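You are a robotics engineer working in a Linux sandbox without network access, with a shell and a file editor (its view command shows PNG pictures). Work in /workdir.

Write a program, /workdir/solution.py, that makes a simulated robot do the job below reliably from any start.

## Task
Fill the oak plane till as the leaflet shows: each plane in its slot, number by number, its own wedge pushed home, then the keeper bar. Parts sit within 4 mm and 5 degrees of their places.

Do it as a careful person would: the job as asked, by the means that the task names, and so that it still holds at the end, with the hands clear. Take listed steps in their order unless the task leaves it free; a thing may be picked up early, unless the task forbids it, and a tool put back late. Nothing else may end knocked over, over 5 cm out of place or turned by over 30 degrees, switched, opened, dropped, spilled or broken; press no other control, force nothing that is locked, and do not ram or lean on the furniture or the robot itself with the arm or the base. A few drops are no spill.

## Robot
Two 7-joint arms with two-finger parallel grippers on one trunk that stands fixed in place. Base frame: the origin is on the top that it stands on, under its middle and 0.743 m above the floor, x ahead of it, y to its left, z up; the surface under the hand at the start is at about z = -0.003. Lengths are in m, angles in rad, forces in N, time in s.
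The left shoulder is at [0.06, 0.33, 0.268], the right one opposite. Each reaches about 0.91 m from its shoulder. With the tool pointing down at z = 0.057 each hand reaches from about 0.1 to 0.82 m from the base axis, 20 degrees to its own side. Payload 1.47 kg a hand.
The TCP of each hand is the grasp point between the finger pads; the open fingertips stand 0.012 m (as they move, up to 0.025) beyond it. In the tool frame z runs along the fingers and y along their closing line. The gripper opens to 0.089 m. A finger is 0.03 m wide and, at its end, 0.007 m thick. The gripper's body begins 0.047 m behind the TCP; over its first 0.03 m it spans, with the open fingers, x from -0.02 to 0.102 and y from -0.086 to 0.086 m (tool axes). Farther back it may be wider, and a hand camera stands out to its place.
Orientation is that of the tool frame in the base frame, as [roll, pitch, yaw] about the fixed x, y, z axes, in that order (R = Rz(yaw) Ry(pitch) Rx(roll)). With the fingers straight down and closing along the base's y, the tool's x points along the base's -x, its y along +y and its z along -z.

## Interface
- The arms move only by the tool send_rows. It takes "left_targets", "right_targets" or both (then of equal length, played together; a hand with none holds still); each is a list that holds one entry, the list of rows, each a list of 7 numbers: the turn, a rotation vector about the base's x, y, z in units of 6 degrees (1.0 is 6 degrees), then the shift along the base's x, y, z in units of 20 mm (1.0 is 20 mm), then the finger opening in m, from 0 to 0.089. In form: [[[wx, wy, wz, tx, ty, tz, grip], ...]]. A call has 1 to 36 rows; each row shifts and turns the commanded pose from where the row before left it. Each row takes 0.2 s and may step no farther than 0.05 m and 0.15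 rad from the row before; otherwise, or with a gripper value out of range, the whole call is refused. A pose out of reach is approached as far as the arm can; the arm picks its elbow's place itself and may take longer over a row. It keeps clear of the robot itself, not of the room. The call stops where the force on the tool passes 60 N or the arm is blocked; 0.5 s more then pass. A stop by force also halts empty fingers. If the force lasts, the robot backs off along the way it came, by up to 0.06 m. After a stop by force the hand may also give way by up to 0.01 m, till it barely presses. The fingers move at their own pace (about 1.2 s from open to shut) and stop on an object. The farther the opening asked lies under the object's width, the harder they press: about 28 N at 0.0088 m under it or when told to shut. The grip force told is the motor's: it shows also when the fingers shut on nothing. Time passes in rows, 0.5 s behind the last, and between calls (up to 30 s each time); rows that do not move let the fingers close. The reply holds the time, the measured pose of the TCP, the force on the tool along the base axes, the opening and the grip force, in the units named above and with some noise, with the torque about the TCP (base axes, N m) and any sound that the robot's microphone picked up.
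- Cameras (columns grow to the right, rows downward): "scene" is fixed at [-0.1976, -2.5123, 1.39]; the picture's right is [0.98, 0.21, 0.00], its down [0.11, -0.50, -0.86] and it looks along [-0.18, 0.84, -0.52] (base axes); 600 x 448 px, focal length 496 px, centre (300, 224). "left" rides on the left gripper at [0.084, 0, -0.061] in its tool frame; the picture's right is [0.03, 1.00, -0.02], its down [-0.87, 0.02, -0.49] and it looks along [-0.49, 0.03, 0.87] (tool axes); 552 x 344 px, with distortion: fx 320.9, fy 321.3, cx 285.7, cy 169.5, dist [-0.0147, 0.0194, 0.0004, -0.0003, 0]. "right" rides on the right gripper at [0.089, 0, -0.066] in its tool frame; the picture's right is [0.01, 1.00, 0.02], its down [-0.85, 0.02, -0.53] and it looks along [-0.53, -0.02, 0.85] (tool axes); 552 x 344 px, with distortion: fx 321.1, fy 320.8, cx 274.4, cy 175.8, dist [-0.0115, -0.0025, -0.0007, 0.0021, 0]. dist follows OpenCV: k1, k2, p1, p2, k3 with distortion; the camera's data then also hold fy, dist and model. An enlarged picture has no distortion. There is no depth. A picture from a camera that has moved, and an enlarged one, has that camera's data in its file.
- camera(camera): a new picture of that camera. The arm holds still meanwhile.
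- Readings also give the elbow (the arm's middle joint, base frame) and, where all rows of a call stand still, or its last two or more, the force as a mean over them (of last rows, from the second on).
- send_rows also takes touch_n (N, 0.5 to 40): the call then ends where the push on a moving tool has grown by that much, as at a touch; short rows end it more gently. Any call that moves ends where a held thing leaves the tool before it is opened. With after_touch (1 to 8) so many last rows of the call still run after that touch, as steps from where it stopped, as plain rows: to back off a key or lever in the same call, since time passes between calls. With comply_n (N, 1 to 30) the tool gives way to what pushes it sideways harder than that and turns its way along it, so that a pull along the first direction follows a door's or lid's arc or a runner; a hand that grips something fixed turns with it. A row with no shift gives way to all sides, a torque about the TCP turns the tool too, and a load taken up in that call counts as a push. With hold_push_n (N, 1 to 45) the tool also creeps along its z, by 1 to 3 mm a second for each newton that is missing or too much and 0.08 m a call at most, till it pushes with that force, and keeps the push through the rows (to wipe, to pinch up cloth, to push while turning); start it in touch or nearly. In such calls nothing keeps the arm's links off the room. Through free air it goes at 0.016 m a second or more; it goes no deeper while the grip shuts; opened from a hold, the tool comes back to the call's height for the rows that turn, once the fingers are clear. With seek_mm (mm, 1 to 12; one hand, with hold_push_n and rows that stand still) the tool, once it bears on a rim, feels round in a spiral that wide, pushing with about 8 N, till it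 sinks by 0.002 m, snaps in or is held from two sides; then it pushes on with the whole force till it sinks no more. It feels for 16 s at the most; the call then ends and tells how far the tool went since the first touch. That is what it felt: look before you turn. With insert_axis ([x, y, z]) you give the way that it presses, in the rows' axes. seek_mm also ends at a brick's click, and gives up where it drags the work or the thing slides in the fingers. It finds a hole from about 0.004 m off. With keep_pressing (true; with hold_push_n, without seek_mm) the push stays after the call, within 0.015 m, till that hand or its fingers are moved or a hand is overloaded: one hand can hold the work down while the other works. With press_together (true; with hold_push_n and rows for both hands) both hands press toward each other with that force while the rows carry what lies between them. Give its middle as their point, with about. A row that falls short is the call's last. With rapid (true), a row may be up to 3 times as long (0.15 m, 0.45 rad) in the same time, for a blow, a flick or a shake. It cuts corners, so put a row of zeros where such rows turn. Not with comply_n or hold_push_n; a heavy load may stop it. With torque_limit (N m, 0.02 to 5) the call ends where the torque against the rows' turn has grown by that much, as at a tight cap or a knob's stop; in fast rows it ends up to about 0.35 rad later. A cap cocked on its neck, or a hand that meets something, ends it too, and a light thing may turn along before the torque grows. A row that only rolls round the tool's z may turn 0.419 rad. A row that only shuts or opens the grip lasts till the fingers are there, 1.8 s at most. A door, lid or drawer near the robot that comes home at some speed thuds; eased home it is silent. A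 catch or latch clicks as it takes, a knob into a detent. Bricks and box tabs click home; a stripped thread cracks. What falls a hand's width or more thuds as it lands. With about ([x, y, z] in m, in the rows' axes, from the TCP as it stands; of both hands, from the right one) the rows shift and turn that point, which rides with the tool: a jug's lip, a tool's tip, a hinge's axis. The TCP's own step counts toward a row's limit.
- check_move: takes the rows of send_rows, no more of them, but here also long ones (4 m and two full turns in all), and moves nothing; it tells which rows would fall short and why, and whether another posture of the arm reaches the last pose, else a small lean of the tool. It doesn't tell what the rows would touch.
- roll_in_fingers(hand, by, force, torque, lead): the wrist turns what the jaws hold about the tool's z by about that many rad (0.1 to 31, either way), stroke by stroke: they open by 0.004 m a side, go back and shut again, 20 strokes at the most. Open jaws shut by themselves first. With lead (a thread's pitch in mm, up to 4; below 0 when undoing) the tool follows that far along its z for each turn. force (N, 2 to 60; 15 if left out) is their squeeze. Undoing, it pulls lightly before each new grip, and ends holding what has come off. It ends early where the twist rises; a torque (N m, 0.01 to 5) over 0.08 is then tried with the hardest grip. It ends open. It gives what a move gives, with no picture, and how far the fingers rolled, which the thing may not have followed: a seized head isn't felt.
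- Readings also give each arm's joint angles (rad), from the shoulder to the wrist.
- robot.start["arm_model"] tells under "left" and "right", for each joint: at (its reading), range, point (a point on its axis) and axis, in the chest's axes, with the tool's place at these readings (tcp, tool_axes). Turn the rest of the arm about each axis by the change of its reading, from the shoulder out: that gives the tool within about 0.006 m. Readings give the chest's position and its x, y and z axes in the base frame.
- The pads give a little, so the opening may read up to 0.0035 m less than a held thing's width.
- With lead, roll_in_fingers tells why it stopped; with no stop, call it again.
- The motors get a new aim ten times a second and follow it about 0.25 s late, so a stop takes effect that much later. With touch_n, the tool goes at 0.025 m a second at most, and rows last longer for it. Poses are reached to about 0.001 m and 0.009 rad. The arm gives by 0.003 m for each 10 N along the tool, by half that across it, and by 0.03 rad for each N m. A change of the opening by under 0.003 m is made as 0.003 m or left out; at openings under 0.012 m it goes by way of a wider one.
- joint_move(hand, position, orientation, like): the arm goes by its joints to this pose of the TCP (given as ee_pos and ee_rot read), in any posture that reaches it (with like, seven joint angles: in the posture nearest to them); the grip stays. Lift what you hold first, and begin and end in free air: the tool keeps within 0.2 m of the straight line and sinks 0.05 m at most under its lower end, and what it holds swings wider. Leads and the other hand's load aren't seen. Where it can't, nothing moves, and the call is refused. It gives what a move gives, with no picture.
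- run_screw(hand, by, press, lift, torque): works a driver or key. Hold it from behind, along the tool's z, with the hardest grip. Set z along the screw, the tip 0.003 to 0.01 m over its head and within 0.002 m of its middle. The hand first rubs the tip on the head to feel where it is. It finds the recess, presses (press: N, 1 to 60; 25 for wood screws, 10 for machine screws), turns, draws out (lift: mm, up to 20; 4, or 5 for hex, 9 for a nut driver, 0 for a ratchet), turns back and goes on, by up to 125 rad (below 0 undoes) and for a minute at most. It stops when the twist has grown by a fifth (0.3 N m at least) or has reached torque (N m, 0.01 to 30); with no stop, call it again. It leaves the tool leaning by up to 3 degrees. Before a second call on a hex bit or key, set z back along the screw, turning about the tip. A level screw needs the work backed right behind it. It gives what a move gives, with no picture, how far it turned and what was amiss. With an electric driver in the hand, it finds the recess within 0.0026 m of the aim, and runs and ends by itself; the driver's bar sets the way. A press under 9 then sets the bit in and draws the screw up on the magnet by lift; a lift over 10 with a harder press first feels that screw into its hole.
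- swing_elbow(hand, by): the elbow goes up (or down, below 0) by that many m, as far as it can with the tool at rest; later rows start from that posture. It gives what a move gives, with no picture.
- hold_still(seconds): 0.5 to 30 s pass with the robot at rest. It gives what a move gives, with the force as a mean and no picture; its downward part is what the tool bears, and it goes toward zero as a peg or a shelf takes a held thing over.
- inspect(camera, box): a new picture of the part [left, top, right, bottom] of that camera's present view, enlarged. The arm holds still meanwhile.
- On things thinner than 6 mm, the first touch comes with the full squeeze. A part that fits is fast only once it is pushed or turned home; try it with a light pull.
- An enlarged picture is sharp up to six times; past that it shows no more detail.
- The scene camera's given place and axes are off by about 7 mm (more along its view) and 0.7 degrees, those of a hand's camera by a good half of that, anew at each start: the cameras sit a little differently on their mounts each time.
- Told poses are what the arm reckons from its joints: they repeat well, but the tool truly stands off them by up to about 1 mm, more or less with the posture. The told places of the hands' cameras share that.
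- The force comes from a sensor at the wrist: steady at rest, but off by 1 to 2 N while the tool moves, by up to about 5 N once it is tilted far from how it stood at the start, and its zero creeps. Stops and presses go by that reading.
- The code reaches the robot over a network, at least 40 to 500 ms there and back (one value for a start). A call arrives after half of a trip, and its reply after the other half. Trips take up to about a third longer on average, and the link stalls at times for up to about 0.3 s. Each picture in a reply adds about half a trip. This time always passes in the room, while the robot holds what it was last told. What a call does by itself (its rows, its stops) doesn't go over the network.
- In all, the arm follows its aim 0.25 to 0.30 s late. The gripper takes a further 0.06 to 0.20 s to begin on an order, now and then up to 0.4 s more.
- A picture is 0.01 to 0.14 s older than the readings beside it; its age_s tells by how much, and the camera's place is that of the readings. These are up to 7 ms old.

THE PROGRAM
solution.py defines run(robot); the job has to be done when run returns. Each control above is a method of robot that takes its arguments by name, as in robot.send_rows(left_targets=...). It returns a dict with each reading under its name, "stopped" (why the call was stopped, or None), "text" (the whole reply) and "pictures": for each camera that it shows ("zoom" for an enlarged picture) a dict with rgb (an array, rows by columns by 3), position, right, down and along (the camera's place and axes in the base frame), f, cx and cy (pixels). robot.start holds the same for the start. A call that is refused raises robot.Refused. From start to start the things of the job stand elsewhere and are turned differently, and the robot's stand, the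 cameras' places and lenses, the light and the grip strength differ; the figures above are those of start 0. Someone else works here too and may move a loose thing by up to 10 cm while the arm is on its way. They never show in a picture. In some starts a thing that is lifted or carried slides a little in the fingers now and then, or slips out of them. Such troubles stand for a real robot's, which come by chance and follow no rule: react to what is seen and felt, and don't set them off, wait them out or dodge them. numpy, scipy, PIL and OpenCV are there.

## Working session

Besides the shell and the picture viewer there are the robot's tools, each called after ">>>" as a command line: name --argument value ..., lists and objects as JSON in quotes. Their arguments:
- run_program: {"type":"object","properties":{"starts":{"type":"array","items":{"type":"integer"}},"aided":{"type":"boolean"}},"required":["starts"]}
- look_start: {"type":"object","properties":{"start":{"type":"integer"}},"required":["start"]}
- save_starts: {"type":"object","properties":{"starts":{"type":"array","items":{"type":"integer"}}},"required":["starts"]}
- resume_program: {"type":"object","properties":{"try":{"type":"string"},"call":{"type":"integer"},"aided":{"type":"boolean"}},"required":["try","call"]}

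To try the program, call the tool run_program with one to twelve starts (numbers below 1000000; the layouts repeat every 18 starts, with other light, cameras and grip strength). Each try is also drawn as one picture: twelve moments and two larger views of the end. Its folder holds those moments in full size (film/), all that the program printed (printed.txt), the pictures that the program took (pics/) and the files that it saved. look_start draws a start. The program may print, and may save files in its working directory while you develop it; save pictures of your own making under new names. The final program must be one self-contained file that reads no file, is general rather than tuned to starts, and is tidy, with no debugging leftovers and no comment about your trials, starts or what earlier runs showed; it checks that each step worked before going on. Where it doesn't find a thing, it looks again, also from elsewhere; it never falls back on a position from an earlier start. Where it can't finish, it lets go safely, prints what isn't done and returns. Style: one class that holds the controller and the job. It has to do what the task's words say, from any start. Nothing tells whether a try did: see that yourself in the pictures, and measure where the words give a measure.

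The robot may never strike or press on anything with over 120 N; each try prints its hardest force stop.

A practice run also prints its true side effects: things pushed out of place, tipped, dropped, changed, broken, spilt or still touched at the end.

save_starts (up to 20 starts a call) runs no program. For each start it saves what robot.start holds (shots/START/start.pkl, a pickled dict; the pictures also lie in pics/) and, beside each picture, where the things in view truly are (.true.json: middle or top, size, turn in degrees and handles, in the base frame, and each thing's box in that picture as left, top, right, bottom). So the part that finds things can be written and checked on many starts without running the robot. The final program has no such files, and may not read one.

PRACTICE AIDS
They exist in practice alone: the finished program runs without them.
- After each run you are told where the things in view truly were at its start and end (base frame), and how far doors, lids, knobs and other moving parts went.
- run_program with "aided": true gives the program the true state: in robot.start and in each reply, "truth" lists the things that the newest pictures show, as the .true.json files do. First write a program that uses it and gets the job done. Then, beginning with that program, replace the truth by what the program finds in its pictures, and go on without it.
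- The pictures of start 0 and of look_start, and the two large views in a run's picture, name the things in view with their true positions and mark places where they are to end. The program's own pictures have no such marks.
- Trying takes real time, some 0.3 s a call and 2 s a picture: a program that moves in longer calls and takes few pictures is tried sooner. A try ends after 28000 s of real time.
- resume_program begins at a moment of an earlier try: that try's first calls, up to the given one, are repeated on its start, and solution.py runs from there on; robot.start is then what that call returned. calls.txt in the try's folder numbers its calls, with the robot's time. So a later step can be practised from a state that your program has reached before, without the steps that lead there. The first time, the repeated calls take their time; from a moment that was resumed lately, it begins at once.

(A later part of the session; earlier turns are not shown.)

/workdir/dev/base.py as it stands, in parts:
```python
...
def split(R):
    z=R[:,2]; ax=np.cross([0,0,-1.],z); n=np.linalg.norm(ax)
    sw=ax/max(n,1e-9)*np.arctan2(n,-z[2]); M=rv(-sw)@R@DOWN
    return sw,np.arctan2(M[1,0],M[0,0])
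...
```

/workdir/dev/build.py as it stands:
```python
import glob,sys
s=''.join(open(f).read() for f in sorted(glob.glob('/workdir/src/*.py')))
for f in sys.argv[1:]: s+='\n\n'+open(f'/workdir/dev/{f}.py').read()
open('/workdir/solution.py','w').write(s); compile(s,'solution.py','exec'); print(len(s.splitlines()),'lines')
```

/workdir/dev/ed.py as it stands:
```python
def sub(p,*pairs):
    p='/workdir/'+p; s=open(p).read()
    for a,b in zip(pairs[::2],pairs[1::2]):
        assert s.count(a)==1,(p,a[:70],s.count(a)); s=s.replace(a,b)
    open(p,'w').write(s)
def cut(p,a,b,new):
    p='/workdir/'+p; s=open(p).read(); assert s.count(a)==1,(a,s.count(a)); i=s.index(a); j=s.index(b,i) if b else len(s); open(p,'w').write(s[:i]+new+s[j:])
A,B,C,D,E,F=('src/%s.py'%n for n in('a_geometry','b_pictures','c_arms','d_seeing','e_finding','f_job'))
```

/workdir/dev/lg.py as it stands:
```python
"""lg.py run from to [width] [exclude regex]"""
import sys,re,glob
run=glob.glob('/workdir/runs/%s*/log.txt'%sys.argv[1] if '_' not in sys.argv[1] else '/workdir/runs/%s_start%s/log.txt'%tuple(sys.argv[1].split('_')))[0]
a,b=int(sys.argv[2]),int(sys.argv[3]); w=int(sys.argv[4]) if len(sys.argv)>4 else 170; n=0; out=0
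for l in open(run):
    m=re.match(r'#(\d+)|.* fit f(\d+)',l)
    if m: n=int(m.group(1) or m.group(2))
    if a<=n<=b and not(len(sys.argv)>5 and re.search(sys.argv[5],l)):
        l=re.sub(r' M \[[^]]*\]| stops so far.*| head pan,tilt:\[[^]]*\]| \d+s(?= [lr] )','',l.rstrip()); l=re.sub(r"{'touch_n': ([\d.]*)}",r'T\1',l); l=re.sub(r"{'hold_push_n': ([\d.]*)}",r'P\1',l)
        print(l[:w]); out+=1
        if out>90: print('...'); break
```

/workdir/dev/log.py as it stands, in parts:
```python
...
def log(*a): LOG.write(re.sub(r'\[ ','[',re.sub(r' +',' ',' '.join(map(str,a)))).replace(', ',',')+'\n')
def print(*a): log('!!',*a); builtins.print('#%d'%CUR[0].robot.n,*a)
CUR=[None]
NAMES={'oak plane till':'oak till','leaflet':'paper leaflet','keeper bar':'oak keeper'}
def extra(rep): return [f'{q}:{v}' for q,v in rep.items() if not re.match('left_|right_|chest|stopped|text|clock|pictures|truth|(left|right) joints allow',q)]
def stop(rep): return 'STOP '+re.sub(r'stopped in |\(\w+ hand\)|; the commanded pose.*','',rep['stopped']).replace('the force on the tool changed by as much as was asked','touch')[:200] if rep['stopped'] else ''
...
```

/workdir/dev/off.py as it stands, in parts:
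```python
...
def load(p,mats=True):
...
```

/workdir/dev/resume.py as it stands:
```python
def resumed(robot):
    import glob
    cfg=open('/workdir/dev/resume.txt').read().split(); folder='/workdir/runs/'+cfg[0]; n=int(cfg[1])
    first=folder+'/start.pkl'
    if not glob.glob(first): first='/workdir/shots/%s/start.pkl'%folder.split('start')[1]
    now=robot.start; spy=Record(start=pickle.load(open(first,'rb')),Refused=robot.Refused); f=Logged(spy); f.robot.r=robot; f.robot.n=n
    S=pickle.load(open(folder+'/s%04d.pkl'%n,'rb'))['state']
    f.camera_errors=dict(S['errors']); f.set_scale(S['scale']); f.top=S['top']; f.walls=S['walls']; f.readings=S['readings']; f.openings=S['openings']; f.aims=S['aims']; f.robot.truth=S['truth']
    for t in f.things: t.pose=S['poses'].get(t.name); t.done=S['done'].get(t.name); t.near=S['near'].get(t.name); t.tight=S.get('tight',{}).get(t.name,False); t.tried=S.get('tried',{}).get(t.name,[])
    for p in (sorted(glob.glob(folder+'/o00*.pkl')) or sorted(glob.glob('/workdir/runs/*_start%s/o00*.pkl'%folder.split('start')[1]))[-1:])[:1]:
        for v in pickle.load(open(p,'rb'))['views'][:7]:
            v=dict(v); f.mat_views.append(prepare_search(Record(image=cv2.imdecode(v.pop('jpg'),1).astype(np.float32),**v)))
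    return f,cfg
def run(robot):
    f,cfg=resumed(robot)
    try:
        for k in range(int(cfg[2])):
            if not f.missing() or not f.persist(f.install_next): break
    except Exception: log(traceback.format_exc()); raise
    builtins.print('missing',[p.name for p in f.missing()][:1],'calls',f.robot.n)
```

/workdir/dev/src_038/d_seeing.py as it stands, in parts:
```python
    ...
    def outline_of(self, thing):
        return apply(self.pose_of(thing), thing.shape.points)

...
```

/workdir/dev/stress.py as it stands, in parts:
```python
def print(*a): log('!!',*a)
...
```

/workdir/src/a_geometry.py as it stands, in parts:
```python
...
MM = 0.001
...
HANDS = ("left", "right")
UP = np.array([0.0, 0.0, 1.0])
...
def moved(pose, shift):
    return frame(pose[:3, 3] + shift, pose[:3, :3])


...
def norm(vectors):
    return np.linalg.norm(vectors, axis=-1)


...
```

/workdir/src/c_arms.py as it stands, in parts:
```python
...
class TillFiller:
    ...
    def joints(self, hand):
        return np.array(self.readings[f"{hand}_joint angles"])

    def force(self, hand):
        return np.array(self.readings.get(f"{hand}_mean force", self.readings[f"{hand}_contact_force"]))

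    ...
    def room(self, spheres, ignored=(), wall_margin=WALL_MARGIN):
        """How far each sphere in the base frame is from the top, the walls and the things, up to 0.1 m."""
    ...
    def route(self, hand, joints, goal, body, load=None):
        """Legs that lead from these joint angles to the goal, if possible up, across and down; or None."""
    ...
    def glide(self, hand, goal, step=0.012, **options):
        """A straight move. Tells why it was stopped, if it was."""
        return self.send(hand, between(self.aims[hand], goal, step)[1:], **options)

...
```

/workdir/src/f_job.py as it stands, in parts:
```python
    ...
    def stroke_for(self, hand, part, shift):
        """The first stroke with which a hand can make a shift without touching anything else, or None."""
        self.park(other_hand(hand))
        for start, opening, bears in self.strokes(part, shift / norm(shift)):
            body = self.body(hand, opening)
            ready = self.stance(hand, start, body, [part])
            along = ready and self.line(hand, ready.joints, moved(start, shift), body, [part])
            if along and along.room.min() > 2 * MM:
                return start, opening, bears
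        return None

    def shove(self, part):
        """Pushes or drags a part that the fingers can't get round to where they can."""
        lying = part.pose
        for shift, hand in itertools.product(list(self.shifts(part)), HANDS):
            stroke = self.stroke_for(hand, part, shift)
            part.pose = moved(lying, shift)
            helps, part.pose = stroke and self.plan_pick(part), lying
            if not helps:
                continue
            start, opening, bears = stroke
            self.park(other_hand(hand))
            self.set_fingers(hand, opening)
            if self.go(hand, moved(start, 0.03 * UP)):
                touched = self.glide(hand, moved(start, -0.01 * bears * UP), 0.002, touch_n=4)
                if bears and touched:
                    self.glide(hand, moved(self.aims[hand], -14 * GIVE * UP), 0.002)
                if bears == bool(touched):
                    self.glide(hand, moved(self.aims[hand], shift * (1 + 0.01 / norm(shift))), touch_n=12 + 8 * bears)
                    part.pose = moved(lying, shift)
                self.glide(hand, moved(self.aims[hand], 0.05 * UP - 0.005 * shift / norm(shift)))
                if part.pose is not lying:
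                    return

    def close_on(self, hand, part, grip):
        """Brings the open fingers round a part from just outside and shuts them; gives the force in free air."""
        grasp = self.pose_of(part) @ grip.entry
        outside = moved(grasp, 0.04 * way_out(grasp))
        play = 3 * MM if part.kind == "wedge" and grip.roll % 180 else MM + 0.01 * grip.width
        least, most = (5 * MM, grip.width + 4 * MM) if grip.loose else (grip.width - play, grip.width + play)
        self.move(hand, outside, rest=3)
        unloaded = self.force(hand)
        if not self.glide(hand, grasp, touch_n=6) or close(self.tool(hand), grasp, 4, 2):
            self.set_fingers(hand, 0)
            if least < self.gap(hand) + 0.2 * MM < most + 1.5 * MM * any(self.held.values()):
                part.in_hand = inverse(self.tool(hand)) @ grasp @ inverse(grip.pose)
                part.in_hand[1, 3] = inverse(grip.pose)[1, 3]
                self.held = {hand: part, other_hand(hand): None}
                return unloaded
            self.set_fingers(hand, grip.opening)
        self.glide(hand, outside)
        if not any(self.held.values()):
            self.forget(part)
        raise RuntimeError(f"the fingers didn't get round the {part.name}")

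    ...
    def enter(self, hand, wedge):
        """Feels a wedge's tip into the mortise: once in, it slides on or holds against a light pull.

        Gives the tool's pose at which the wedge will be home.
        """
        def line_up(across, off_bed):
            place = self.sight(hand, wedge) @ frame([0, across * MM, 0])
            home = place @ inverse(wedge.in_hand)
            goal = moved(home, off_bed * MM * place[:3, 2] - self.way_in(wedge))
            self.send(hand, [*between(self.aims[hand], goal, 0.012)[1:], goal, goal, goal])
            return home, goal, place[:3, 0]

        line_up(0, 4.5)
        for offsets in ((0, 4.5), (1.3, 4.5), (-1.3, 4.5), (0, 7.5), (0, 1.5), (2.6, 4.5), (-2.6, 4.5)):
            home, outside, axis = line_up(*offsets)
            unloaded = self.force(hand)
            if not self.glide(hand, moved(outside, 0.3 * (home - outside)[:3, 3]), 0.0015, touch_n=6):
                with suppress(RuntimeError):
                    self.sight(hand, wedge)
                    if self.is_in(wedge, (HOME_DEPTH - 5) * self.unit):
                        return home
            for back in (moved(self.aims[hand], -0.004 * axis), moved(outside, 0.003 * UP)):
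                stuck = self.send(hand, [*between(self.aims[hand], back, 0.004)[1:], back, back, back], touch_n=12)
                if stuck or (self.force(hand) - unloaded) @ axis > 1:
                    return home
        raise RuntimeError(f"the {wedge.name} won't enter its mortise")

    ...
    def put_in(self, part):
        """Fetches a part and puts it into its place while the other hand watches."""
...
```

```bash
cd /workdir; cat > /tmp/e.py <<'E'
import sys; sys.path.insert(0,'/workdir/dev')
from ed import *
sub(F,'''            if along and along.room.min() > 2 * MM:
''','''            if along and along.room.min() > 2 * MM and self.route(hand, self.joints(hand), moved(start, 0.03 * UP), body):
''')
sub('dev/resume.py','''cfg=open('/workdir/dev/resume.txt').read().split(); folder''','''cfg=min((l.split() for l in open('/workdir/dev/resume.txt')),key=lambda c:sum(norm(np.subtract(pickle.load(open('/workdir/runs/%s/s%04d.pkl'%(c[0],int(c[1])),'rb'))['state']['readings'][h+'_ee_pos'],robot.start[h+'_ee_pos'])) for h in HANDS)); builtins.print(cfg); folder''',
'''    f,cfg=resumed(robot)
''','''    f,cfg=resumed(robot)
    if len(cfg)>3: k=[p.name for p in f.parts].index(cfg[3].replace('_',' ')); f.parts=[p for i,p in enumerate(f.parts) if p.done or i>=k]
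''')
E
python3 /tmp/e.py; cd dev; timeout 570 python3 t31.py 038_1_251; cd ..; cat > dev/resume.txt <<'E'
038_start1 105 1 orange_plane
038_start1 252 1 red_plane
038_start1 382 1 black_wedge
038_start7 610 1 red_wedge
038_start11 388 1 orange_wedge
018_start13 301 2
E
python3 dev/build.py log resume
```

```text
038_start1/v0251_fallen_red_plane.pkl
 0s [353. 675. 8. 90. 0. 176.] [0.354, 0.675, 0.009] 90
 5s stroke left [ -3. -40. 0.] [ 346. 654. 50. -150. -0. -4.] (0, True)
 10s stroke left [ -6. -80. 0.] [ 346. 654. 50. -150. -0. -4.] (0, True)
 13s there was no room to hold the red plane [0.35 0.6 0.01]
2131 lines
```

>>> resume_program --try "038_start1" --call 252 --aided true

```text
start 1: the program ran to its end; ended at 932 s after 102 calls; force stops 0; side effects: none; picture: runs/039_start1/film.png
truly, at the start (base frame, m): black plane middle [0.257, 0.421, 0.025], turned 174.0 degrees; black wedge middle [0.341, -0.109, 0.012], turned 172.0 degrees; orange plane middle [0.289, 0.268, 0.025], turned 176.0 degrees; orange wedge middle [0.323, -0.234, 0.012], turned 172.0 degrees; cream plane middle [0.252, 0.485, 0.025], turned 5.0 degrees; cream wedge middle [0.329, -0.192, 0.012], turned 172.0 degrees; red plane middle [0.348, 0.579, 0.025], turned -5.0 degrees; red wedge middle [0.317, -0.275, 0.012], turned 172.0 degrees; brown plane middle [0.284, 0.344, 0.025], turned -171.0 degrees; brown wedge middle [0.335, -0.151, 0.012], turned 172.0 degrees; keeper bar middle [0.282, -0.402, -0.001], turned 136.0 degrees; leaflet middle [0.588, 0.021, 0.125], turned -100.0 degrees; oak plane till middle [0.34, 0.072, 0.046], turned -94.0 degrees; wedge rest middle [0.327, -0.192, 0.0], turned -98.0 degrees
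truly, at the end (base frame, m): black plane middle [0.35, 0.175, 0.045], turned 177.0 degrees; black wedge middle [0.341, -0.109, 0.012], turned 172.0 degrees; orange plane middle [0.326, 0.292, 0.004], turned -168.0 degrees; orange wedge middle [0.323, -0.234, 0.012], turned 172.0 degrees; cream plane middle [0.345, 0.087, 0.045], turned 177.0 degrees; cream wedge middle [0.329, -0.192, 0.012], turned 172.0 degrees; red plane middle [0.342, 0.036, 0.045], turned 176.0 degrees; red wedge middle [0.317, -0.275, 0.012], turned 172.0 degrees; brown plane middle [0.283, 0.345, 0.025], turned -173.0 degrees; brown wedge middle [0.335, -0.151, 0.012], turned 172.0 degrees; keeper bar middle [0.282, -0.402, -0.001], turned 136.0 degrees; oak plane till middle [0.34, 0.072, 0.046], turned -94.0 degrees; leaflet middle [0.588, 0.021, 0.125], turned -100.0 degrees; wedge rest middle [0.327, -0.192, 0.0], turned -98.0 degrees
['038_start1', '252', '1', 'red_plane']
#268 Trouble: there was no room to hold the red plane.
#289 Trouble: the red plane slipped out of the left hand.
#307 Trouble: there was no room to hold the red plane.
missing ['brown plane'] calls 354
```

```bash
cd /workdir; python3 dev/lg.py 039_1 252 335 170 'swing|park|aim_cam|check_neigh|find |set_fingers<pick|TRUE|pick<fetch|close_on<' | head -50
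```

```text
 fallen 1s [353.6 675.2 8.5 90. 0. 176.1] true [0.354,0.675,0.009] -4.0 90 [-0.008,0.026]
 grip NONE
 grip NONE
 grip left (0,0,24,0,-90) open 13 cost 0.0
#262 l set_fingers<shove 1 [270.4 493.7 481.8] [179.9 -0.1 80. ] F [-0.4,-0.8,0.2] g 0.0 21
#264 l go<shove 17 [346.1 654.3 79.2] [-150.2 -0.1 -3.8] F [-0.6,-1.2,0.5] g 0.0 21
#265 l shove<pick 20 T4 [346. 654. 48.5] [-150.1 -0.1 -3.8] F [-0.5,-1.2,0.6] g 0.0 20 STOP row 17 : touch
#266 l shove<pick 3 [346. 653.9 48.4] [-150. -0.1 -3.7] F [-3.6,-3.9,10.1] g 0.0 22
#267 l shove<pick 8 T20 [341.6 566.9 48.4] [-149.6 -0.4 -3.7] F [0.6,1.1,7.4] g 0.0 21
 MOVED red plane [0.343,0.598,0.009] 23.0 90 [-0.008,0.025] by [-11. -78. 0.]
#268 l shove<pick 5 [340.2 569.4 94.7] [-150.2 -0.1 -3.8] F [-0.7,-1.0,0.1] g 0.0 21
!! Trouble: there was no room to hold the red plane.
#269 l set_fingers<let_go 1 [340.3 569.4 94.4] [-150.2 -0.1 -3.8] F [-0.5,-1.2,0.5] g 8.0 0
#270 l let_go<empty_hands 5 [338.7 539.6 146.7] [-150.1 -0.1 -3.8] F [-0.7,-0.9,0.5] g 8.0 0
== red plane 1 #270
 fallen 16s [342.7 598.1 9. 90. 0. -157.4] true [0.343,0.598,0.009] 23.0 90 [-0.008,0.026]
 grip left (0,0,24,0,-90) open 14 cost 0.0
 fit f0283_red_plane pick share 0.83 of 46 change [-0.2 -0.3 -0.6 0. -0.1 -0. ] ERR [0.1 0.4 -0.3] -0.5
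#286 l set_fingers<close_on 1 [343. 597.3 22.5] [-179.9 0. 22.3] F [-0.5,-1.1,0.4] g 64.4 28
#288 r set_fingers<hand_over 1 [270.4 -495.2 479.6] [179.9 0. -80. ] F [0.3,-0.5,-0.1] g 47.1 0
#289 l go<hand_over 4 [342.2 596.5 136.9] [-179.8 0. 22.2] F [-0.5,-0.8,0.3] g 42.3 2 STOP row 4 : the held thing left the tool
!! Trouble: the red plane slipped out of the left hand.
#290 l set_fingers<let_go 1 [342.1 596.5 136.7] [-179.8 0. 22.2] F [-0.4,-0.9,0.5] g 49.7 0
#291 l let_go<empty_hands 6 [342. 595.9 196.6] [-179.8 -0.1 22.2] F [-0.6,-0.9,0.5] g 49.7 0
== red plane 2 #291
 fallen 1s [349.8 642. 9. 90. 0. -169.5] true [0.35,0.642,0.009] 10.0 90 [-0.008,0.026]
 grip NONE
 grip NONE
 grip left (24,0,24,0,-90) open 13 cost 1.2
#301 l set_fingers<shove 1 [270. 495.3 479.8] [179.9 0.2 80.1] F [-0.4,-0.9,0.5] g 0.0 23
#303 l go<shove 8 [346.2 626. 82.8] [179.8 30. -79.8] F [-0.5,-1.1,0.8] g 0.0 23
#304 l shove<pick 20 T4 [347.2 626.5 53.9] [179.8 30. -79.8] F [-1.1,-2.2,3.5] g 0.0 22 STOP row 17 : touch
#305 l shove<pick 3 [347.3 626.5 53.7] [179.8 30. -79.7] F [-4.0,-3.2,11.3] g 0.0 22
#306 l shove<pick 5 T20 [356.7 579.1 53.7] [-179.9 30.2 -79.5] F [-1.5,0.6,8.7] g 0.0 22
 MOVED red plane [0.359,0.597,0.009] 12.0 90 [-0.008,0.025] by [9. -45. 0.]
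#307 l shove<pick 5 [354.3 581.7 99.5] [179.9 29.9 -79.7] F [-0.4,-0.8,0.6] g 0.0 22
!! Trouble: there was no room to hold the red plane.
#308 l set_fingers<let_go 1 [354.2 581.6 99.4] [179.9 30. -79.7] F [-0.4,-0.9,0.7] g 8.0 0
#309 l let_go<empty_hands 5 [354.9 582. 160.1] [179.9 29.9 -79.8] F [-0.7,-0.9,0.7] g 8.0 0
== red plane 3 #310
 fallen 14s [357.7 598.3 9.3 86.3 0.4 -168.1] true [0.359,0.597,0.009] 12.0 90 [-0.008,0.026]
 grip left (0,0,24,3,-90) open 14 cost 0.4
 fit f0324_red_plane pick share 0.81 of 45 change [0.5 -0.3 -1.2 0. -0. -0. ] ERR [1.5 -0.4 -0.1] -0.1
#327 l set_fingers<close_on 1 [356.9 595.6 22.6] [176.2 0.4 -168.2] F [-0.9,-1.8,2.6] g 65.5 28
#329 l go<hand_over 7 [356.9 596.8 137.3] [176.2 0.4 -168.2] F [-0.4,-0.6,-1.8] g 65.5 27
#330 l go<hand_over 33 [381.2 410.3 137. ] [135.1 0. 0.3] F [-0.4,-0.3,-1.9] g 65.5 27
#331 l go<hand_over 3 [381.5 410.4 122.3] [135.1 0. -0.2] F [-0.5,-0.7,-1.8] g 65.5 27
#333 r go<hand_over 5 [429. 316.7 194.2] [133.9 -10.4 -169.5] F [-0.4,-1.5,0.3] g 47.1 0
 fit f0335_red_plane in_hand share 0.80 of 61 change [-1.7 -1.4 -0.5 0.3 -0.1 0.7] ERR [-1. -0.7 -1.5] 0.3
```

>>> resume_program --try "038_start1" --call 382 --aided true

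```text
start 1: the program ran to its end; ended at 1949 s after 198 calls; force stops 0; side effects: none; picture: runs/040_start1/film.png
truly, at the start (base frame, m): black plane middle [0.257, 0.421, 0.025], turned 174.0 degrees; black wedge middle [0.341, -0.109, 0.012], turned 172.0 degrees; orange plane middle [0.289, 0.268, 0.025], turned 176.0 degrees; orange wedge middle [0.323, -0.234, 0.012], turned 172.0 degrees; cream plane middle [0.252, 0.485, 0.025], turned 5.0 degrees; cream wedge middle [0.329, -0.192, 0.012], turned 172.0 degrees; red plane middle [0.348, 0.579, 0.025], turned -5.0 degrees; red wedge middle [0.317, -0.275, 0.012], turned 172.0 degrees; brown plane middle [0.284, 0.344, 0.025], turned -171.0 degrees; brown wedge middle [0.335, -0.151, 0.012], turned 172.0 degrees; keeper bar middle [0.282, -0.402, -0.001], turned 136.0 degrees; leaflet middle [0.588, 0.021, 0.125], turned -100.0 degrees; oak plane till middle [0.34, 0.072, 0.046], turned -94.0 degrees; wedge rest middle [0.327, -0.192, 0.0], turned -98.0 degrees
truly, at the end (base frame, m): black plane middle [0.35, 0.175, 0.045], turned 177.0 degrees; black wedge middle [0.325, -0.069, -0.004], turned 179.0 degrees; orange plane middle [0.326, 0.295, 0.004], turned -168.0 degrees; orange wedge middle [0.323, -0.232, 0.012], turned 171.0 degrees; cream plane middle [0.345, 0.087, 0.045], turned 177.0 degrees; cream wedge middle [0.329, -0.191, 0.012], turned 171.0 degrees; red plane middle [0.354, 0.675, 0.009], turned -4.0 degrees; red wedge middle [0.317, -0.274, 0.012], turned 171.0 degrees; brown plane middle [0.287, 0.414, 0.011], turned -165.0 degrees; brown wedge middle [0.335, -0.15, 0.012], turned 171.0 degrees; keeper bar middle [0.282, -0.402, -0.001], turned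 136.0 degrees; wedge rest middle [0.327, -0.191, 0.0], turned -99.0 degrees; oak plane till middle [0.34, 0.072, 0.046], turned -94.0 degrees; leaflet middle [0.588, 0.021, 0.125], turned -100.0 degrees
['038_start1', '382', '1', 'black_wedge']
#398 Trouble: there was no room to hold the black wedge.
#424 Trouble: there was no room to hold the black wedge.
#450 Trouble: there was no room to hold the black wedge.
#476 Trouble: there was no room to hold the black wedge.
#502 Trouble: there was no room to hold the black wedge.
#528 Trouble: there was no room to hold the black wedge.
#554 Trouble: there was no room to hold the black wedge.
#580 Trouble: there was no room to hold the black wedge.
missing ['black wedge'] calls 580
```

>>> resume_program --try "018_start13" --call 301 --aided true

```text
start 13: the program ran to its end; ended at 1270 s after 205 calls; force stops 0; side effects: none; picture: runs/041_start13/film.png
truly, at the start (base frame, m): black plane middle [0.366, 0.308, 0.03], turned 173.0 degrees; black wedge middle [0.305, -0.343, 0.014], turned -173.0 degrees; orange plane middle [0.283, 0.202, 0.03], turned 170.0 degrees; orange wedge middle [0.291, -0.221, 0.014], turned -173.0 degrees; cream plane middle [0.329, 0.5, 0.03], turned -132.0 degrees; cream wedge middle [0.42, -0.358, 0.005], turned 81.0 degrees; red plane middle [0.361, 0.379, 0.03], turned -173.0 degrees; red wedge middle [0.295, -0.262, 0.014], turned -173.0 degrees; brown plane middle [0.384, 0.255, 0.03], turned 173.0 degrees; brown wedge middle [0.3, -0.302, 0.014], turned -173.0 degrees; keeper bar middle [0.402, -0.525, 0.001], turned -164.0 degrees; leaflet middle [0.612, -0.004, 0.126], turned -97.0 degrees; oak plane till middle [0.335, -0.014, 0.053],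 turned -95.0 degrees
truly, at the end (base frame, m): black plane middle [0.349, 0.102, 0.052], turned 175.0 degrees; black wedge middle [0.336, 0.103, 0.093], turned 175.0 degrees; orange plane middle [0.345, 0.055, 0.052], turned 175.0 degrees; orange wedge middle [0.333, 0.056, 0.093], turned 175.0 degrees; cream plane middle [0.34, 0.002, 0.052], turned 175.0 degrees; cream wedge middle [0.328, 0.003, 0.094], turned 175.0 degrees; red plane middle [0.336, -0.055, 0.052], turned 175.0 degrees; red wedge middle [0.324, -0.054, 0.093], turned 175.0 degrees; brown plane middle [0.33, -0.12, 0.052], turned 176.0 degrees; brown wedge middle [0.318, -0.119, 0.093], turned 176.0 degrees; keeper bar middle [0.412, -0.02, 0.097], turned 85.0 degrees; oak plane till middle [0.335, -0.014, 0.053], turned -95.0 degrees; leaflet middle [0.612, -0.004, 0.126], turned -97.0 degrees; wedge rest middle [0.303, -0.306, 0.0], turned -83.0 degrees
truly, parts that move: flat brown box inner wall turns from 90 (shut) to 0 (open) degrees: -0 at the start, -0 to -0 on the way, -0 at the end
['018_start13', '301', '2']
#314 Trouble: the brown wedge sticks in its rest.
#412 Trouble: the brown wedge won't enter its mortise.
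missing [] calls 506
```

```bash
cd /workdir; python3 dev/lg.py 040_1 382 424 170 'swing|park|aim_cam|check_neigh|find |set_fingers<pick|TRUE|pick<fetch|close_on<|NONE|let_go' | head -30; python3 dev/lg.py 041_13 314 470 165 'swing|park|aim_cam|check_neigh|find |set_fingers<pick|TRUE|pick<fetch|close_on<|NONE|let_go|reg |measure_place|hold_still' | head -88; grep -c hold_still runs/041_start13/log.txt
```

```text
 MOVED black wedge [0.325,-0.069,-0.004] 179.0 90 [-0.008,0.0] by [-6. -2. -7.]
 MOVED orange plane [0.326,0.295,0.004] -168.0 90 [-0.008,0.016] by [-1. 3. 0.]
 MOVED brown plane [0.287,0.414,0.011] -165.0 90 [-0.008,0.03] by [-50. 435. -34.]
 fallen 31s [325.2 -69. -3.7 -90. 0. -0.8] true [0.325,-0.069,-0.004] 179.0 90 [-0.008,0.0]
 grip right (2,15,13,0,90) open 9 cost 5.3
#392 l set_fingers<shove 1 [270.1 494.5 479.5] [180. 0.1 80. ] F [-0.6,-1.1,0.9] g 0.0 22
#394 l go<shove 19 [285.6 -82.9 56.7] [179.9 -20.1 89.3] F [-0.7,-1.0,1.3] g 0.0 22
#395 l shove<pick 20 T4 [285.5 -82.6 34.9] [179.9 -20.2 89.3] F [-1.1,-0.7,2.1] g 0.0 22 STOP row 14 : touch
#396 l shove<pick 3 [285.5 -82.6 34.8] [179.9 -20.2 89.3] F [-3.1,3.2,11.3] g 0.0 23
#397 l shove<pick 8 T20 [196.3 -81. 30.8] [179.9 -20.1 89.3] F [-0.8,-0.8,1.1] g 0.0 22
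#398 l shove<pick 5 [201.5 -81.5 80.6] [179.9 -20.1 89.4] F [-0.9,-0.9,0.9] g 0.0 23
!! Trouble: there was no room to hold the black wedge.
== black wedge 1 #400
 fallen 33s [324.6 -68.7 -3.8 -90. 0. -1.1] true [0.325,-0.069,-0.004] 179.0 90 [-0.008,0.0]
 fallen 31s [325.2 -68.9 -3.7 -90. 0. -1. ] true [0.325,-0.069,-0.004] 179.0 90 [-0.008,0.0]
 grip right (2,0,13,0,90) open 8 cost 4.0
#418 l set_fingers<shove 1 [269.7 494.6 480.4] [-180. 0.2 80.2] F [-0.7,-1.1,1.2] g 0.0 23
#420 l go<shove 19 [286.3 -82.6 57. ] [-180. -20. 89.] F [-1.0,-1.4,1.4] g 0.0 22
#421 l shove<pick 20 T4 [285.9 -82.3 34.8] [-180. -20. 89.] F [-1.1,-0.9,1.8] g 0.0 22 STOP row 14 : touch
#422 l shove<pick 3 [285.9 -82.3 34.7] [-180. -20. 89.] F [-3.1,3.0,11.0] g 0.0 22
#423 l shove<pick 8 T20 [196.5 -80.8 30.3] [179.9 -20. 89. ] F [-0.7,-1.3,1.3] g 0.0 23
#424 l shove<pick 5 [201.6 -80.4 80.6] [-180. -20. 89.] F [-0.8,-0.8,1.2] g 0.0 23
!! Trouble: there was no room to hold the black wedge.
!! Trouble: the brown wedge sticks in its rest.
== brown wedge 1 #314
 grip right (38,-10,13,3,0) open 14 cost 5.0
 fit f0317_brown_wedge pick share 0.81 of 33 change [-0.2 0. 0. 0. 0. 0.1] ERR [-0.1 0.2 -0.6] -0.2
#320 r set_fingers<close_on 1 [290.6 -303.9 37.8] [-179.9 10. 6.7] F [0.5,-0.5,0.2] g 15.1 28
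#321 l set_fingers<draw_out 1 [270.2 428.9 480.1] [-180. 0. 79.9] F [0.2,0.1,0.4] g 0.0 21
#323 l draw_out<pick 6 T6 [245.5 -234.8 38.1] [-145.2 -34.8 -83.2] F [0.0,-1.0,-0.2] g 0.0 21
#324 l draw_out<pick 11 T5 [245.5 -235.1 33.1] [-145. -34.9 -83.3] F [-0.4,-0.7,0.4] g 0.0 21 STOP row 6 : touch
#325 l draw_out<pick 7 T36 [246.7 -238.7 32.7] [-144.8 -35.2 -83.5] F [-6.8,9.5,21.5] g 0.0 21
#326 r draw_out<pick 7 [291.5 -305.2 52.6] [179.4 9.7 6. ] F [5.4,-7.0,-10.6] g 15.6 28
 MOVED wedge rest [0.299,-0.307,0.014] -83.0 8 [-0.007,0.035] by [2. -4. 14.]
 MOVED wedge rest [0.299,-0.307,0.013] -83.0 7 [-0.007,0.033] by [0. 0. 0.]
 MOVED wedge rest [0.3,-0.307,0.011] -83.0 6 [-0.007,0.029] by [0. 0. 0.]
 MOVED wedge rest [0.303,-0.306,0.0] -83.0 0 [-0.007,0.007] by [3. 1. -10.]
#341 l draw_out<pick 10 [241.5 -232. 45.9] [-145. -34.9 -83.4] F [0.1,-0.9,-0.4] g 0.0 21
#342 l draw_out<pick 6 [201.4 -205.4 82.9] [-145. -34.9 -83.4] F [-0.4,-0.7,0.2] g 0.0 21
#344 r raise_from_rest<pick 5 [290.7 -303.9 59.4] [-179.9 10.1 6.7] F [0.4,-0.7,-0.6] g 15.1 28
#346 r go<set_down 4 [290.2 -304. 127.8] [-179.9 10. 6.7] F [0.3,-0.2,-0.6] g 15.1 28
#347 r go<set_down 10 [572.1 -315.8 126.9] [-179.9 10.1 -30.1] F [0.3,-0.5,-1.4] g 15.1 28
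#348 r go<set_down 4 [571.3 -315.8 72.9] [-179.9 10. -30. ] F [0.6,-0.5,-0.5] g 15.1 28
#349 r set_down<fetch 14 T6 [571.7 -315.6 32.6] [-179.9 9.9 -30. ] F [0.5,-0.3,-0.6] g 15.1 28 STOP row 13 : touch
 MOVED brown wedge [0.58,-0.32,0.005] 150.0 0 [-0.007,0.018] by [0. 0. -2.]
 grip left (4,40,13,3,0) open 11 cost 1.6
 fit f0357_brown_wedge pick share 0.84 of 57 change [0.3 0.9 -0.2 -0. -0. 0.6] ERR [0.3 0.9 -1. ] 0.6
#360 l set_fingers<close_on 1 [531.5 -291.8 30.3] [179.6 -40. -28.8] F [0.3,-1.2,0.3] g 15.1 28
#361 l raise_from_rest<pick 6 [531.4 -291.7 50.5] [179.6 -39.9 -28.8] F [-0.1,-0.5,-0.2] g 15.1 27
#363 l go<fetch 6 [532. -290.3 212.1] [179.6 -39.9 -28.9] F [-0.2,-1.0,-0.2] g 15.1 28
#364 l go<fetch 15 [265.6 -113.6 234.8] [-179.7 15.1 -3.7] F [0.7,0.5,1.0] g 15.1 28
 fit f0369_brown_wedge in_hand share 0.81 of 52 change [0.1 0.5 -0. -0. -0.1 0.1] ERR [0.5 -0. -0.7] 0.1
#370 l line_up<enter 5 [268. -114. 215.1] [179.9 15.1 -4. ] F [0.1,0.7,0.7] g 15.1 28
 fit f0372_brown_wedge in_hand share 0.79 of 52 change [-0.3 0.1 0.1 -0. -0. 0. ] ERR [0.7 0.5 -1. ] -0.5
#373 l line_up<enter 4 [268. -114. 215.2] [179.9 15.1 -4. ] F [0.3,0.6,0.5] g 15.1 28
#374 l enter<put_in 15 T6 [275.9 -115.2 203.5] [179.9 15.1 -3.9] F [0.6,0.7,-0.5] g 15.1 28 STOP row 12 : touch
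#375 l enter<put_in 5 T12 [274. -115.6 207.6] [179.9 15.1 -4. ] F [0.3,0.6,0.5] g 15.1 28
#376 l enter<put_in 7 T12 [268.3 -114.3 218.7] [-179.6 15.1 -4.3] F [-0.1,0.6,0.6] g 15.1 28
 fit f0378_brown_wedge in_hand share 0.76 of 58 change [-0.2 0.2 -0.4 0. -0. -0. ] ERR [0.6 0.9 -0.4] -0.3
#379 l line_up<enter 4 [268.1 -113.4 215.6] [-179.6 15.1 -4.3] F [0.0,1.1,0.8] g 15.1 28
#380 l enter<put_in 15 T6 [276.8 -115.1 203.1] [-179.7 15.1 -3.8] F [0.3,0.0,-0.4] g 15.1 28 STOP row 14 : touch
#381 l enter<put_in 5 T12 [273.6 -113.7 207.5] [-179.6 15.1 -3.8] F [0.4,0.2,0.4] g 15.1 28
#382 l enter<put_in 7 T12 [268.9 -113. 218.6] [179.8 15.5 -4. ] F [0.0,0.9,0.6] g 15.1 28
 fit f0384_brown_wedge in_hand share 0.77 of 58 change [0.3 -0.4 0.3 -0. -0.1 -0. ] ERR [1.1 0.3 -0.7] -0.7
#385 l line_up<enter 4 [267.8 -114.1 216.4] [179.7 15.5 -4.5] F [0.2,0.4,0.8] g 15.1 28
#386 l enter<put_in 15 T6 [274.6 -115.4 204.5] [-179.5 15.7 -4.3] F [0.3,1.3,0.9] g 15.1 28 STOP row 12 : touch
#387 l enter<put_in 5 T12 [272.2 -114.9 208.1] [-180. 15.6 -4.4] F [0.2,0.8,0.7] g 15.1 27
#388 l enter<put_in 6 T12 [268.8 -115. 218.5] [-179.9 15.1 -3.9] F [0.2,0.5,0.7] g 15.1 28
 fit f0390_brown_wedge in_hand share 0.76 of 58 change [0. 0.6 -0.2 0.1 0. 0.1] ERR [0.3 0.1 -0.9] -0.1
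#391 l line_up<enter 4 [270.7 -113.8 217.5] [-179.9 15.1 -3.9] F [0.0,0.6,0.9] g 15.1 28
#392 l enter<put_in 15 T6 [278.5 -115. 203.6] [179.7 15.1 -4. ] F [0.5,1.2,0.2] g 14.9 28 STOP row 13 : touch
#393 l enter<put_in 5 T12 [275.9 -115.4 207.3] [179.6 15.1 -4.1] F [0.2,0.6,0.6] g 14.9 28
#394 l enter<put_in 7 T12 [270.6 -114.2 220.5] [-179.9 15.1 -4.4] F [0.4,0.9,1.0] g 14.9 28
 fit f0396_brown_wedge in_hand share 0.75 of 58 change [0.9 -0. 0.3 0. -0.2 0. ] ERR [0.8 0.7 -1.4] -0.5
#397 l line_up<enter 4 [265.1 -114.1 214.4] [180. 15.6 -4.4] F [0.0,0.6,1.0] g 15.1 28
#398 l enter<put_in 15 T6 [274.1 -114.8 202.9] [180. 15.6 -4.4] F [0.6,0.9,-0.5] g 15.1 28 STOP row 13 : touch
#399 l enter<put_in 4 T12 [270.7 -115. 207.2] [180. 15.6 -4.4] F [0.0,0.7,0.7] g 15.1 28
#400 l enter<put_in 7 T12 [264.6 -114.2 217.9] [-180. 15.6 -3.9] F [0.5,1.0,0.6] g 15.1 28
 fit f0402_brown_wedge in_hand share 0.76 of 58 change [-0.7 -0.1 0.1 0. 0.1 0. ] ERR [1. 0.8 -0.4] -0.0
#403 l line_up<enter 4 [270.1 -111.8 215.6] [-180. 15.6 -3.9] F [0.2,0.5,0.9] g 15.1 28
#404 l enter<put_in 15 T6 [275.6 -112.6 208.3] [-180. 15.6 -3.9] F [-0.1,0.7,1.3] g 15.1 28 STOP row 10 : touch
#405 l enter<put_in 4 T12 [273.2 -111.5 211.4] [-180. 15.6 -3.9] F [0.1,0.6,0.9] g 15.1 28
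#406 l enter<put_in 5 T12 [270.4 -111.6 218.8] [-180. 15.6 -3.9] F [0.2,0.5,0.7] g 15.1 28
 fit f0408_brown_wedge in_hand share 0.78 of 58 change [0.3 0.2 0.6 0. -0.2 0.2] ERR [1.5 0.5 -0.5] -0.7
#409 l line_up<enter 4 [268. -117. 215.6] [179.9 15.5 -4.4] F [0.3,1.0,1.3] g 15.1 28
#410 l enter<put_in 15 T6 [276. -117.9 203.9] [179.8 15.6 -4.3] F [0.3,1.6,0.3] g 15.1 28 STOP row 13 : touch
 MOVED brown plane [0.329,-0.12,0.053] 176.0 1 [0.016,0.09] by [0. -1. 1.]
#411 l enter<put_in 4 T12 [273.2 -117.3 207.8] [179.5 15.5 -4.4] F [0.4,0.6,1.0] g 15.1 28
#412 l enter<put_in 7 T12 [267.9 -117. 218.4] [179.6 15.5 -4.4] F [0.2,0.8,0.8] g 15.1 28
!! Trouble: the brown wedge won't enter its mortise.
#414 l go<set_down 6 [267.4 -116.5 268.8] [179.6 15.5 -3.9] F [0.2,0.7,0.9] g 15.1 28
#415 l go<set_down 16 [530.5 349.3 268.6] [179.9 -39.4 -29.8] F [0.0,-0.5,0.3] g 15.1 28
#416 l go<set_down 7 [530. 348.1 76.9] [-179.8 -39.3 -30.2] F [-0.1,-1.0,0.0] g 15.1 28
#417 l set_down<empty_hands 14 T6 [530.9 348. 32.7] [-179.7 -39.4 -30.2] F [0.1,-1.0,0.3] g 15.1 28 STOP row 13 : touch
== brown wedge 2 #419
 grip left (4,40,13,3,0) open 14 cost 4.5
 fit f0422_brown_wedge pick share 0.82 of 43 change [-1. -0.7 -0.2 0. 0. 0.3] ERR [-0.6 0.6 -1. ] 0.3
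#425 l set_fingers<close_on 1 [529.7 347.8 30.7] [-179.4 -39.9 -30.1] F [-0.2,-0.6,-0.1] g 15.1 28
#426 l raise_from_rest<pick 6 [529.5 347.8 50.4] [-179.4 -39.9 -30.1] F [0.2,-0.8,-0.1] g 15.1 28
#428 l go<fetch 7 [530.1 346.8 263.2] [-179.3 -40. -30.1] F [-0.1,-0.4,0.1] g 15.1 28
#429 l go<fetch 16 [265.1 -113.6 263.1] [179.7 14.8 -4.2] F [0.2,0.7,0.4] g 15.1 28
#430 l go<fetch 3 [265.5 -114.3 235.1] [179.9 14.9 -4.3] F [0.4,0.7,0.9] g 15.1 28
 fit f0434_brown_wedge in_hand share 0.81 of 55 change [-0.5 0.2 0.5 0. 0.1 -0.2] ERR [0.4 0.2 0.4] -0.5
#435 l line_up<enter 5 [269.7 -115.8 215.5] [-179.9 15. -3.7] F [0.1,0.9,1.0] g 15.1 28
 fit f0437_brown_wedge in_hand share 0.78 of 58 change [-0.3 -0.3 0. 0. -0.2 -0.1] ERR [0.3 0.5 -0. ] -0.0
#438 l line_up<enter 4 [269.7 -115.8 215.5] [-179.9 15. -3.7] F [0.3,0.7,1.1] g 15.1 28
#439 l enter<put_in 15 T6 [276.8 -115.9 203.8] [-179.9 15.1 -3.7] F [0.9,0.2,-0.3] g 15.1 28 STOP row 12 : touch
 MOVED brown plane [0.329,-0.119,0.052] 176.0 0 [0.016,0.089] by [0. 0. 0.]
#440 l enter<put_in 5 T12 [274. -116.2 208.5] [-179.8 15.1 -3.7] F [0.1,0.5,1.0] g 15.1 27
#441 l enter<put_in 6 T12 [269.3 -115.2 218.9] [-179.8 15.1 -4.3] F [0.3,1.0,0.6] g 15.1 28
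 fit f0443_brown_wedge in_hand share 0.81 of 58 change [0.2 0.2 0.1 0. -0.3 -0. ] ERR [1. 0.4 0.2] -0.5
14
```

```bash
cd /workdir; python3 dev/lg.py 041_13 444 480 165 'swing|park|aim_cam|check_neigh|find |set_fingers<pick|pick<fetch|close_on<|NONE|let_go|reg |measure_place|hold_still|in_hand' | head -50; python3 - <<'E'
import glob,re
for p in sorted(glob.glob('runs/0[1-9]*/log.txt')):
    if p<'runs/018': continue
    out=[]
    for seg in re.split(r'\n(?===)',open(p).read()):
        m=re.match(r'== (\w+) wedge',seg)
        if not m: continue
        t=re.findall(r"enter<put_in (\d+) {'touch_n': 6}.*?(?:STOP row (\d+).*)?\n",seg)
        F=[round(sum(float(x)**2 for x in f.split(','))**.5) for f in re.findall(r"push<put_in.*?F \[([^]]*)\]",seg)]
        if t: out.append(m.group(1)[:3]+':'+','.join(b or '-' for a,b in t)+'/%s'%(F[1] if len(F)>1 else ''))
    if out: print(p.split('/')[1].replace('start',''),*out)
E
```

```text
#444 l line_up<enter 4 [270.1 -113.6 215.9] [-179.4 15.6 -3.7] F [0.2,1.0,0.9] g 15.1 28
 TRUE brown wedge [0.28,-0.113,0.155] 177.0 56 [0.095,0.215] by [1. 3. -3.]
#445 l enter<put_in 15 T6 [274.7 -114.8 208.8] [-179.4 15.6 -3.7] F [0.0,0.7,0.9] g 15.1 28 STOP row 9 : touch
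 TRUE brown wedge [0.285,-0.114,0.148] 178.0 55 [0.088,0.208] by [5. -1. -7.]
#446 l enter<put_in 5 T12 [272.4 -114.3 212.2] [-179.4 15.6 -3.7] F [0.0,0.5,0.7] g 15.1 28
 TRUE brown wedge [0.282,-0.114,0.151] 178.0 55 [0.092,0.211] by [-3. 0. 3.]
#447 l enter<put_in 5 T12 [269.9 -113.5 218.3] [-179.9 15.6 -3.8] F [0.0,0.5,0.7] g 15.1 28
 TRUE brown wedge [0.28,-0.114,0.157] 177.0 55 [0.097,0.217] by [-2. 0. 6.]
#450 l line_up<enter 4 [270.3 -116.4 215.9] [-179.9 15.6 -3.8] F [0.0,0.6,0.8] g 15.1 27
 TRUE brown wedge [0.28,-0.117,0.155] 177.0 55 [0.095,0.215] by [0. -3. -2.]
#451 l enter<put_in 15 T6 [276.5 -117.3 204.2] [-179.6 15.6 -3.7] F [0.9,0.8,-0.3] g 15.1 28 STOP row 13 : touch
 TRUE brown wedge [0.286,-0.117,0.143] 177.0 55 [0.084,0.203] by [6. 0. -12.]
#452 l enter<put_in 4 T12 [273.4 -117.2 208.1] [179.9 15.5 -4.3] F [0.2,0.9,0.7] g 15.1 28
 MOVED brown plane [0.329,-0.12,0.052] 176.0 1 [0.016,0.089] by [0. -1. 0.]
 TRUE brown wedge [0.283,-0.117,0.147] 176.0 55 [0.088,0.207] by [-3. 0. 4.]
#453 l enter<put_in 6 T12 [269.6 -116.5 218.9] [179.9 15.5 -4.3] F [0.4,0.6,0.8] g 15.1 28
 TRUE brown wedge [0.28,-0.117,0.158] 176.0 55 [0.098,0.218] by [-3. 0. 11.]
#456 l line_up<enter 4 [272. -116.7 217.6] [179.9 15.5 -4.3] F [0.4,0.8,0.8] g 15.1 28
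 TRUE brown wedge [0.282,-0.117,0.157] 176.0 55 [0.097,0.216] by [2. 0. -1.]
#457 l enter<put_in 15 T6 [279.4 -116.6 203.7] [-180. 15.7 -4.2] F [0.5,1.2,-0.9] g 15.1 28 STOP row 13 : touch
 MOVED brown plane [0.329,-0.119,0.052] 176.0 0 [0.016,0.089] by [0. 1. 0.]
 TRUE brown wedge [0.289,-0.117,0.143] 177.0 55 [0.083,0.203] by [7. 0. -14.]
#458 l enter<put_in 5 T12 [276.4 -116.1 208. ] [179.5 15.7 -4.3] F [0.1,0.9,0.8] g 15.1 28
 TRUE brown wedge [0.286,-0.117,0.147] 176.0 55 [0.087,0.207] by [-3. 0. 4.]
#459 l enter<put_in 7 T12 [272.6 -116.2 220.8] [180. 15.7 -3.7] F [0.1,0.9,0.6] g 15.1 28
 TRUE brown wedge [0.282,-0.116,0.16] 177.0 55 [0.1,0.22] by [-4. 1. 13.]
#462 l line_up<enter 4 [267.3 -114.6 214. ] [179.5 15.1 -3.8] F [0.1,0.8,0.7] g 15.1 28
 TRUE brown wedge [0.278,-0.115,0.153] 176.0 55 [0.094,0.213] by [-4. 1. -7.]
#463 l enter<put_in 15 T6 [275.3 -116.2 201.7] [179.9 15.3 -3.9] F [1.4,1.2,-0.6] g 15.1 28 STOP row 14 : touch
 TRUE brown wedge [0.286,-0.117,0.141] 177.0 55 [0.081,0.2] by [8. -2. -12.]
#464 l enter<put_in 5 T12 [273. -116.2 205.2] [179.9 15.3 -3.9] F [0.7,1.0,-0.7] g 15.1 28
 TRUE brown wedge [0.283,-0.116,0.144] 177.0 55 [0.085,0.204] by [-3. 1. 3.]
#465 l push<put_in 8 T40 [278.8 -116.7 195.2] [180. 15.6 -4. ] F [-2.9,1.8,5.8] g 15.1 28
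 TRUE brown wedge [0.289,-0.117,0.134] 177.0 55 [0.075,0.194] by [6. -1. -10.]
#466 l push<put_in 8 T35 [286.6 -116.8 183. ] [179.8 15.7 -4.1] F [-3.2,1.4,5.6] g 15.1 27
 TRUE brown wedge [0.297,-0.117,0.122] 176.0 55 [0.062,0.182] by [8. 0. -12.]
#467 l push<put_in 8 T35 [296. -117.6 170.5] [179.7 15.4 -4. ] F [-1.8,1.8,6.3] g 15.1 28
 TRUE brown wedge [0.306,-0.118,0.11] 176.0 55 [0.05,0.169] by [9. -1. -12.]
#468 l push<put_in 8 T35 [303.9 -118.3 157.6] [179.8 15.5 -4.1] F [-2.0,1.7,6.2] g 15.1 27
 TRUE brown wedge [0.314,-0.119,0.097] 176.0 55 [0.037,0.156] by [8. -1. -13.]
#469 l push<put_in 2 T35 [305. -118.1 156.1] [179.8 15.6 -4.1] F [-2.4,1.6,6.1] g 15.1 28
 TRUE brown wedge [0.315,-0.119,0.095] 176.0 55 [0.036,0.155] by [1. 0. -2.]
#470 l push<put_in 2 T35 [305.9 -118.2 154.7] [179.8 15.6 -4.1] F [-2.8,1.4,6.1] g 15.1 28
#471 l push<put_in 2 T34 [306.1 -118.2 154.1] [179.9 15.5 -4.2] F [-4.6,2.2,8.1] g 15.1 28
#472 l push<put_in 2 T32 [306.7 -118.5 153.8] [179.9 15.7 -4.3] F [-6.0,3.6,11.2] g 15.1 28
#473 l push<put_in 2 T28 [306.8 -118.8 153.7] [-180. 15.8 -4.3] F [-7.3,5.5,15.6] g 15.1 28
#474 l push<put_in 2 T24 [308. -119.1 153.4] [179.8 15.9 -4.4] F [-7.6,5.0,18.4] g 15.1 28
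#475 l push<put_in 3 [308. -119. 153.4] [179.8 15.9 -4.4] F [-0.7,0.7,1.1] g 15.1 28
 fit f0478_brown_wedge seat share 0.73 of 47 change [0.9 0. 0.2 -0. -0.1 0. ] ERR [0.6 0.2 -0.9] -0.2
 off place [0.9 0. 0.2 -0. -0.1 0. ]
018_12 bla:10/ ora:11/ cre:11/ red:10/ bro:10/
018_13 bla:12/ ora:8,-/ cre:11/ red:11/
018_14 bla:9/ ora:10/ cre:10/
018_15 bla:-/ ora:7,-/ cre:8,8,-/ red:-/ bro:-/
018_16 bla:10/
018_17 bla:-/ ora:8,7,8,7,8,7/ ora:-/ cre:-/ red:-/ bro:-/
025_12 bla:10/25 ora:12/18
030_11 bla:-/5 ora:12/10 cre:14/6 red:12/8 bro:12/12
030_12 bla:10/28
030_14 bla:11/10 ora:12/10 cre:12/18 red:9/13 bro:11/14
030_16 bla:12/23 ora:12/19 cre:12/14 red:15/20 bro:13/23
030_5 bla:-/1 ora:-/2 cre:-/2
030_9 bla:13/14 ora:11/12 cre:12/9 red:11/12 bro:11/15
038_0 bla:12/10 cre:11/10 red:14/6 bro:12/10
038_1 cre:-/6 bro:-/5
038_11 bla:-/5 bro:11/12
038_3 bla:12/5 ora:13/10 cre:-/5 red:13/12
038_4 bla:-/7 ora:-/4 cre:-/5 red:-/6
038_7 bla:-/5 ora:-/6 cre:12/7 bro:-/6
041_13 bro:12,14,12,13,13,10,13/ bro:12,9,13,13,14/7
```

```bash
cd /workdir; python3 - <<'E'
import glob,re,pickle,numpy as np
for p in sorted(glob.glob('runs/0[1-9]*/log.txt')):
    if p<'runs/018': continue
    out=[]
    for seg in re.split(r'\n(?===)',open(p).read()):
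        m=re.match(r'== (\w+) wedge.*#(\d+)',seg)
        if not m or 'enter<' not in seg: continue
        fs=re.findall(r'fit (f\d+_\w+_wedge) in_hand',seg); d=pickle.load(open(p[:-7]+fs[-1]+'.pkl','rb')); top=d['truth'][m.group(1)+' plane']['foot_top_z'][1]
        L=seg.split('\n'); r=[]
        for i,l in enumerate(L):
            if 'line_up<' in l: F0=np.array(eval(re.search(r'F (\[[^]]*\])',l).group(1)))
            if "enter<put_in" in l and "'touch_n': 6" in l:
                F=np.array(eval(re.search(r'F (\[[^]]*\])',l).group(1))); t=[x for x in L[i+1:i+4] if 'TRUE' in x][:1]
                r.append('%s/%.1f'%(t and round((top-float(re.search(r'\[([-\d.]+),[-\d.]+\] by',t[0]).group(1)))*1e3),(F-F0)@[.57,0,-.82]) if 'STOP' in l else '-')
        out.append(m.group(1)[:3]+':'+','.join(r))
    if out: print(p.split('/')[1].replace('start',''),*out)
E
```

```text
018_12 bla:4/-0.2 ora:4/-0.8 cre:4/-0.6 red:4/-0.8 bro:4/-0.8
018_13 bla:5/0.1 ora:1/0.1,- cre:4/0.2 red:5/0.7
018_14 bla:4/-0.1 ora:4/-0.8 cre:3/-0.6
018_15 bla:- ora:1/0.2,- cre:0/-0.6,1/-0.0,- red:- bro:-
018_16 bla:4/0.2
018_17 bla:- ora:1/0.2,1/-0.4,1/-0.8,1/-0.7,1/-0.6,1/-0.3 ora:- cre:- red:- bro:-
025_12 bla:4/0.3 ora:4/-0.7
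030_11 bla:- ora:4/1.0 cre:6/1.0 red:4/-0.5 bro:4/-0.6
030_12 bla:4/-0.4
030_14 bla:3/-0.6 ora:4/-0.0 cre:4/-0.5 red:4/-0.4 bro:4/-0.4
030_16 bla:4/0.2 ora:4/-0.7 cre:4/-0.3 red:4/-1.1 bro:4/0.2
030_5 bla:- ora:- cre:-
030_9 bla:4/-1.0 ora:4/-0.3 cre:4/-0.4 red:4/-0.8 bro:4/-0.9
038_0 bla:4/0.9 cre:4/-0.5 red:8/1.6 bro:4/-1.0
038_1 cre:- bro:-
038_11 bla:- bro:4/0.9
038_3 bla:5/1.0 ora:4/-0.6 cre:- red:4/-0.4
038_4 bla:- ora:- cre:- red:-
038_7 bla:- ora:- cre:4/1.0 bro:-
041_13 bro:5/1.0,6/1.2,5/-0.0,5/0.9,6/1.6,1/-0.5,5/0.8 bro:6/1.5,1/-0.1,5/1.4,6/1.5,8/1.8
```

```bash
cd /workdir; cat > /tmp/e.py <<'E'
import sys; sys.path.insert(0,'/workdir/dev')
from ed import *
sub(F,'''            unloaded = self.force(hand)
            if not self.glide(hand, moved(outside, 0.3 * (home - outside)[:3, 3]), 0.0015, touch_n=6):
''','''            unloaded, inside = self.force(hand), moved(outside, 0.3 * (home - outside)[:3, 3])
            stopped = self.glide(hand, inside, 0.0015, touch_n=6)
            if stopped and self.outline_of(wedge)[:, 2].min() < mouth - 2 * MM:
                stopped = self.glide(hand, inside, 0.0015, touch_n=14)
            if not stopped:
''','''        line_up(0, 4.5)
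''','''        mouth = self.outline_of(self.planes[wedge.index])[:, 2].max()
        line_up(0, 4.5)
''','''                self.glide(hand, moved(self.aims[hand], 0.05 * UP - 0.005 * shift / norm(shift)))
''','''                self.glide(hand, moved(self.aims[hand], 0.05 * UP - 0.005 * shift / norm(shift)))
                self.shunned[hand].append(start)
''')
sub('dev/stress.py','SEED=0','SEED=1')
E
python3 /tmp/e.py; python3 dev/build.py log stress
```

```text
2148 lines
```

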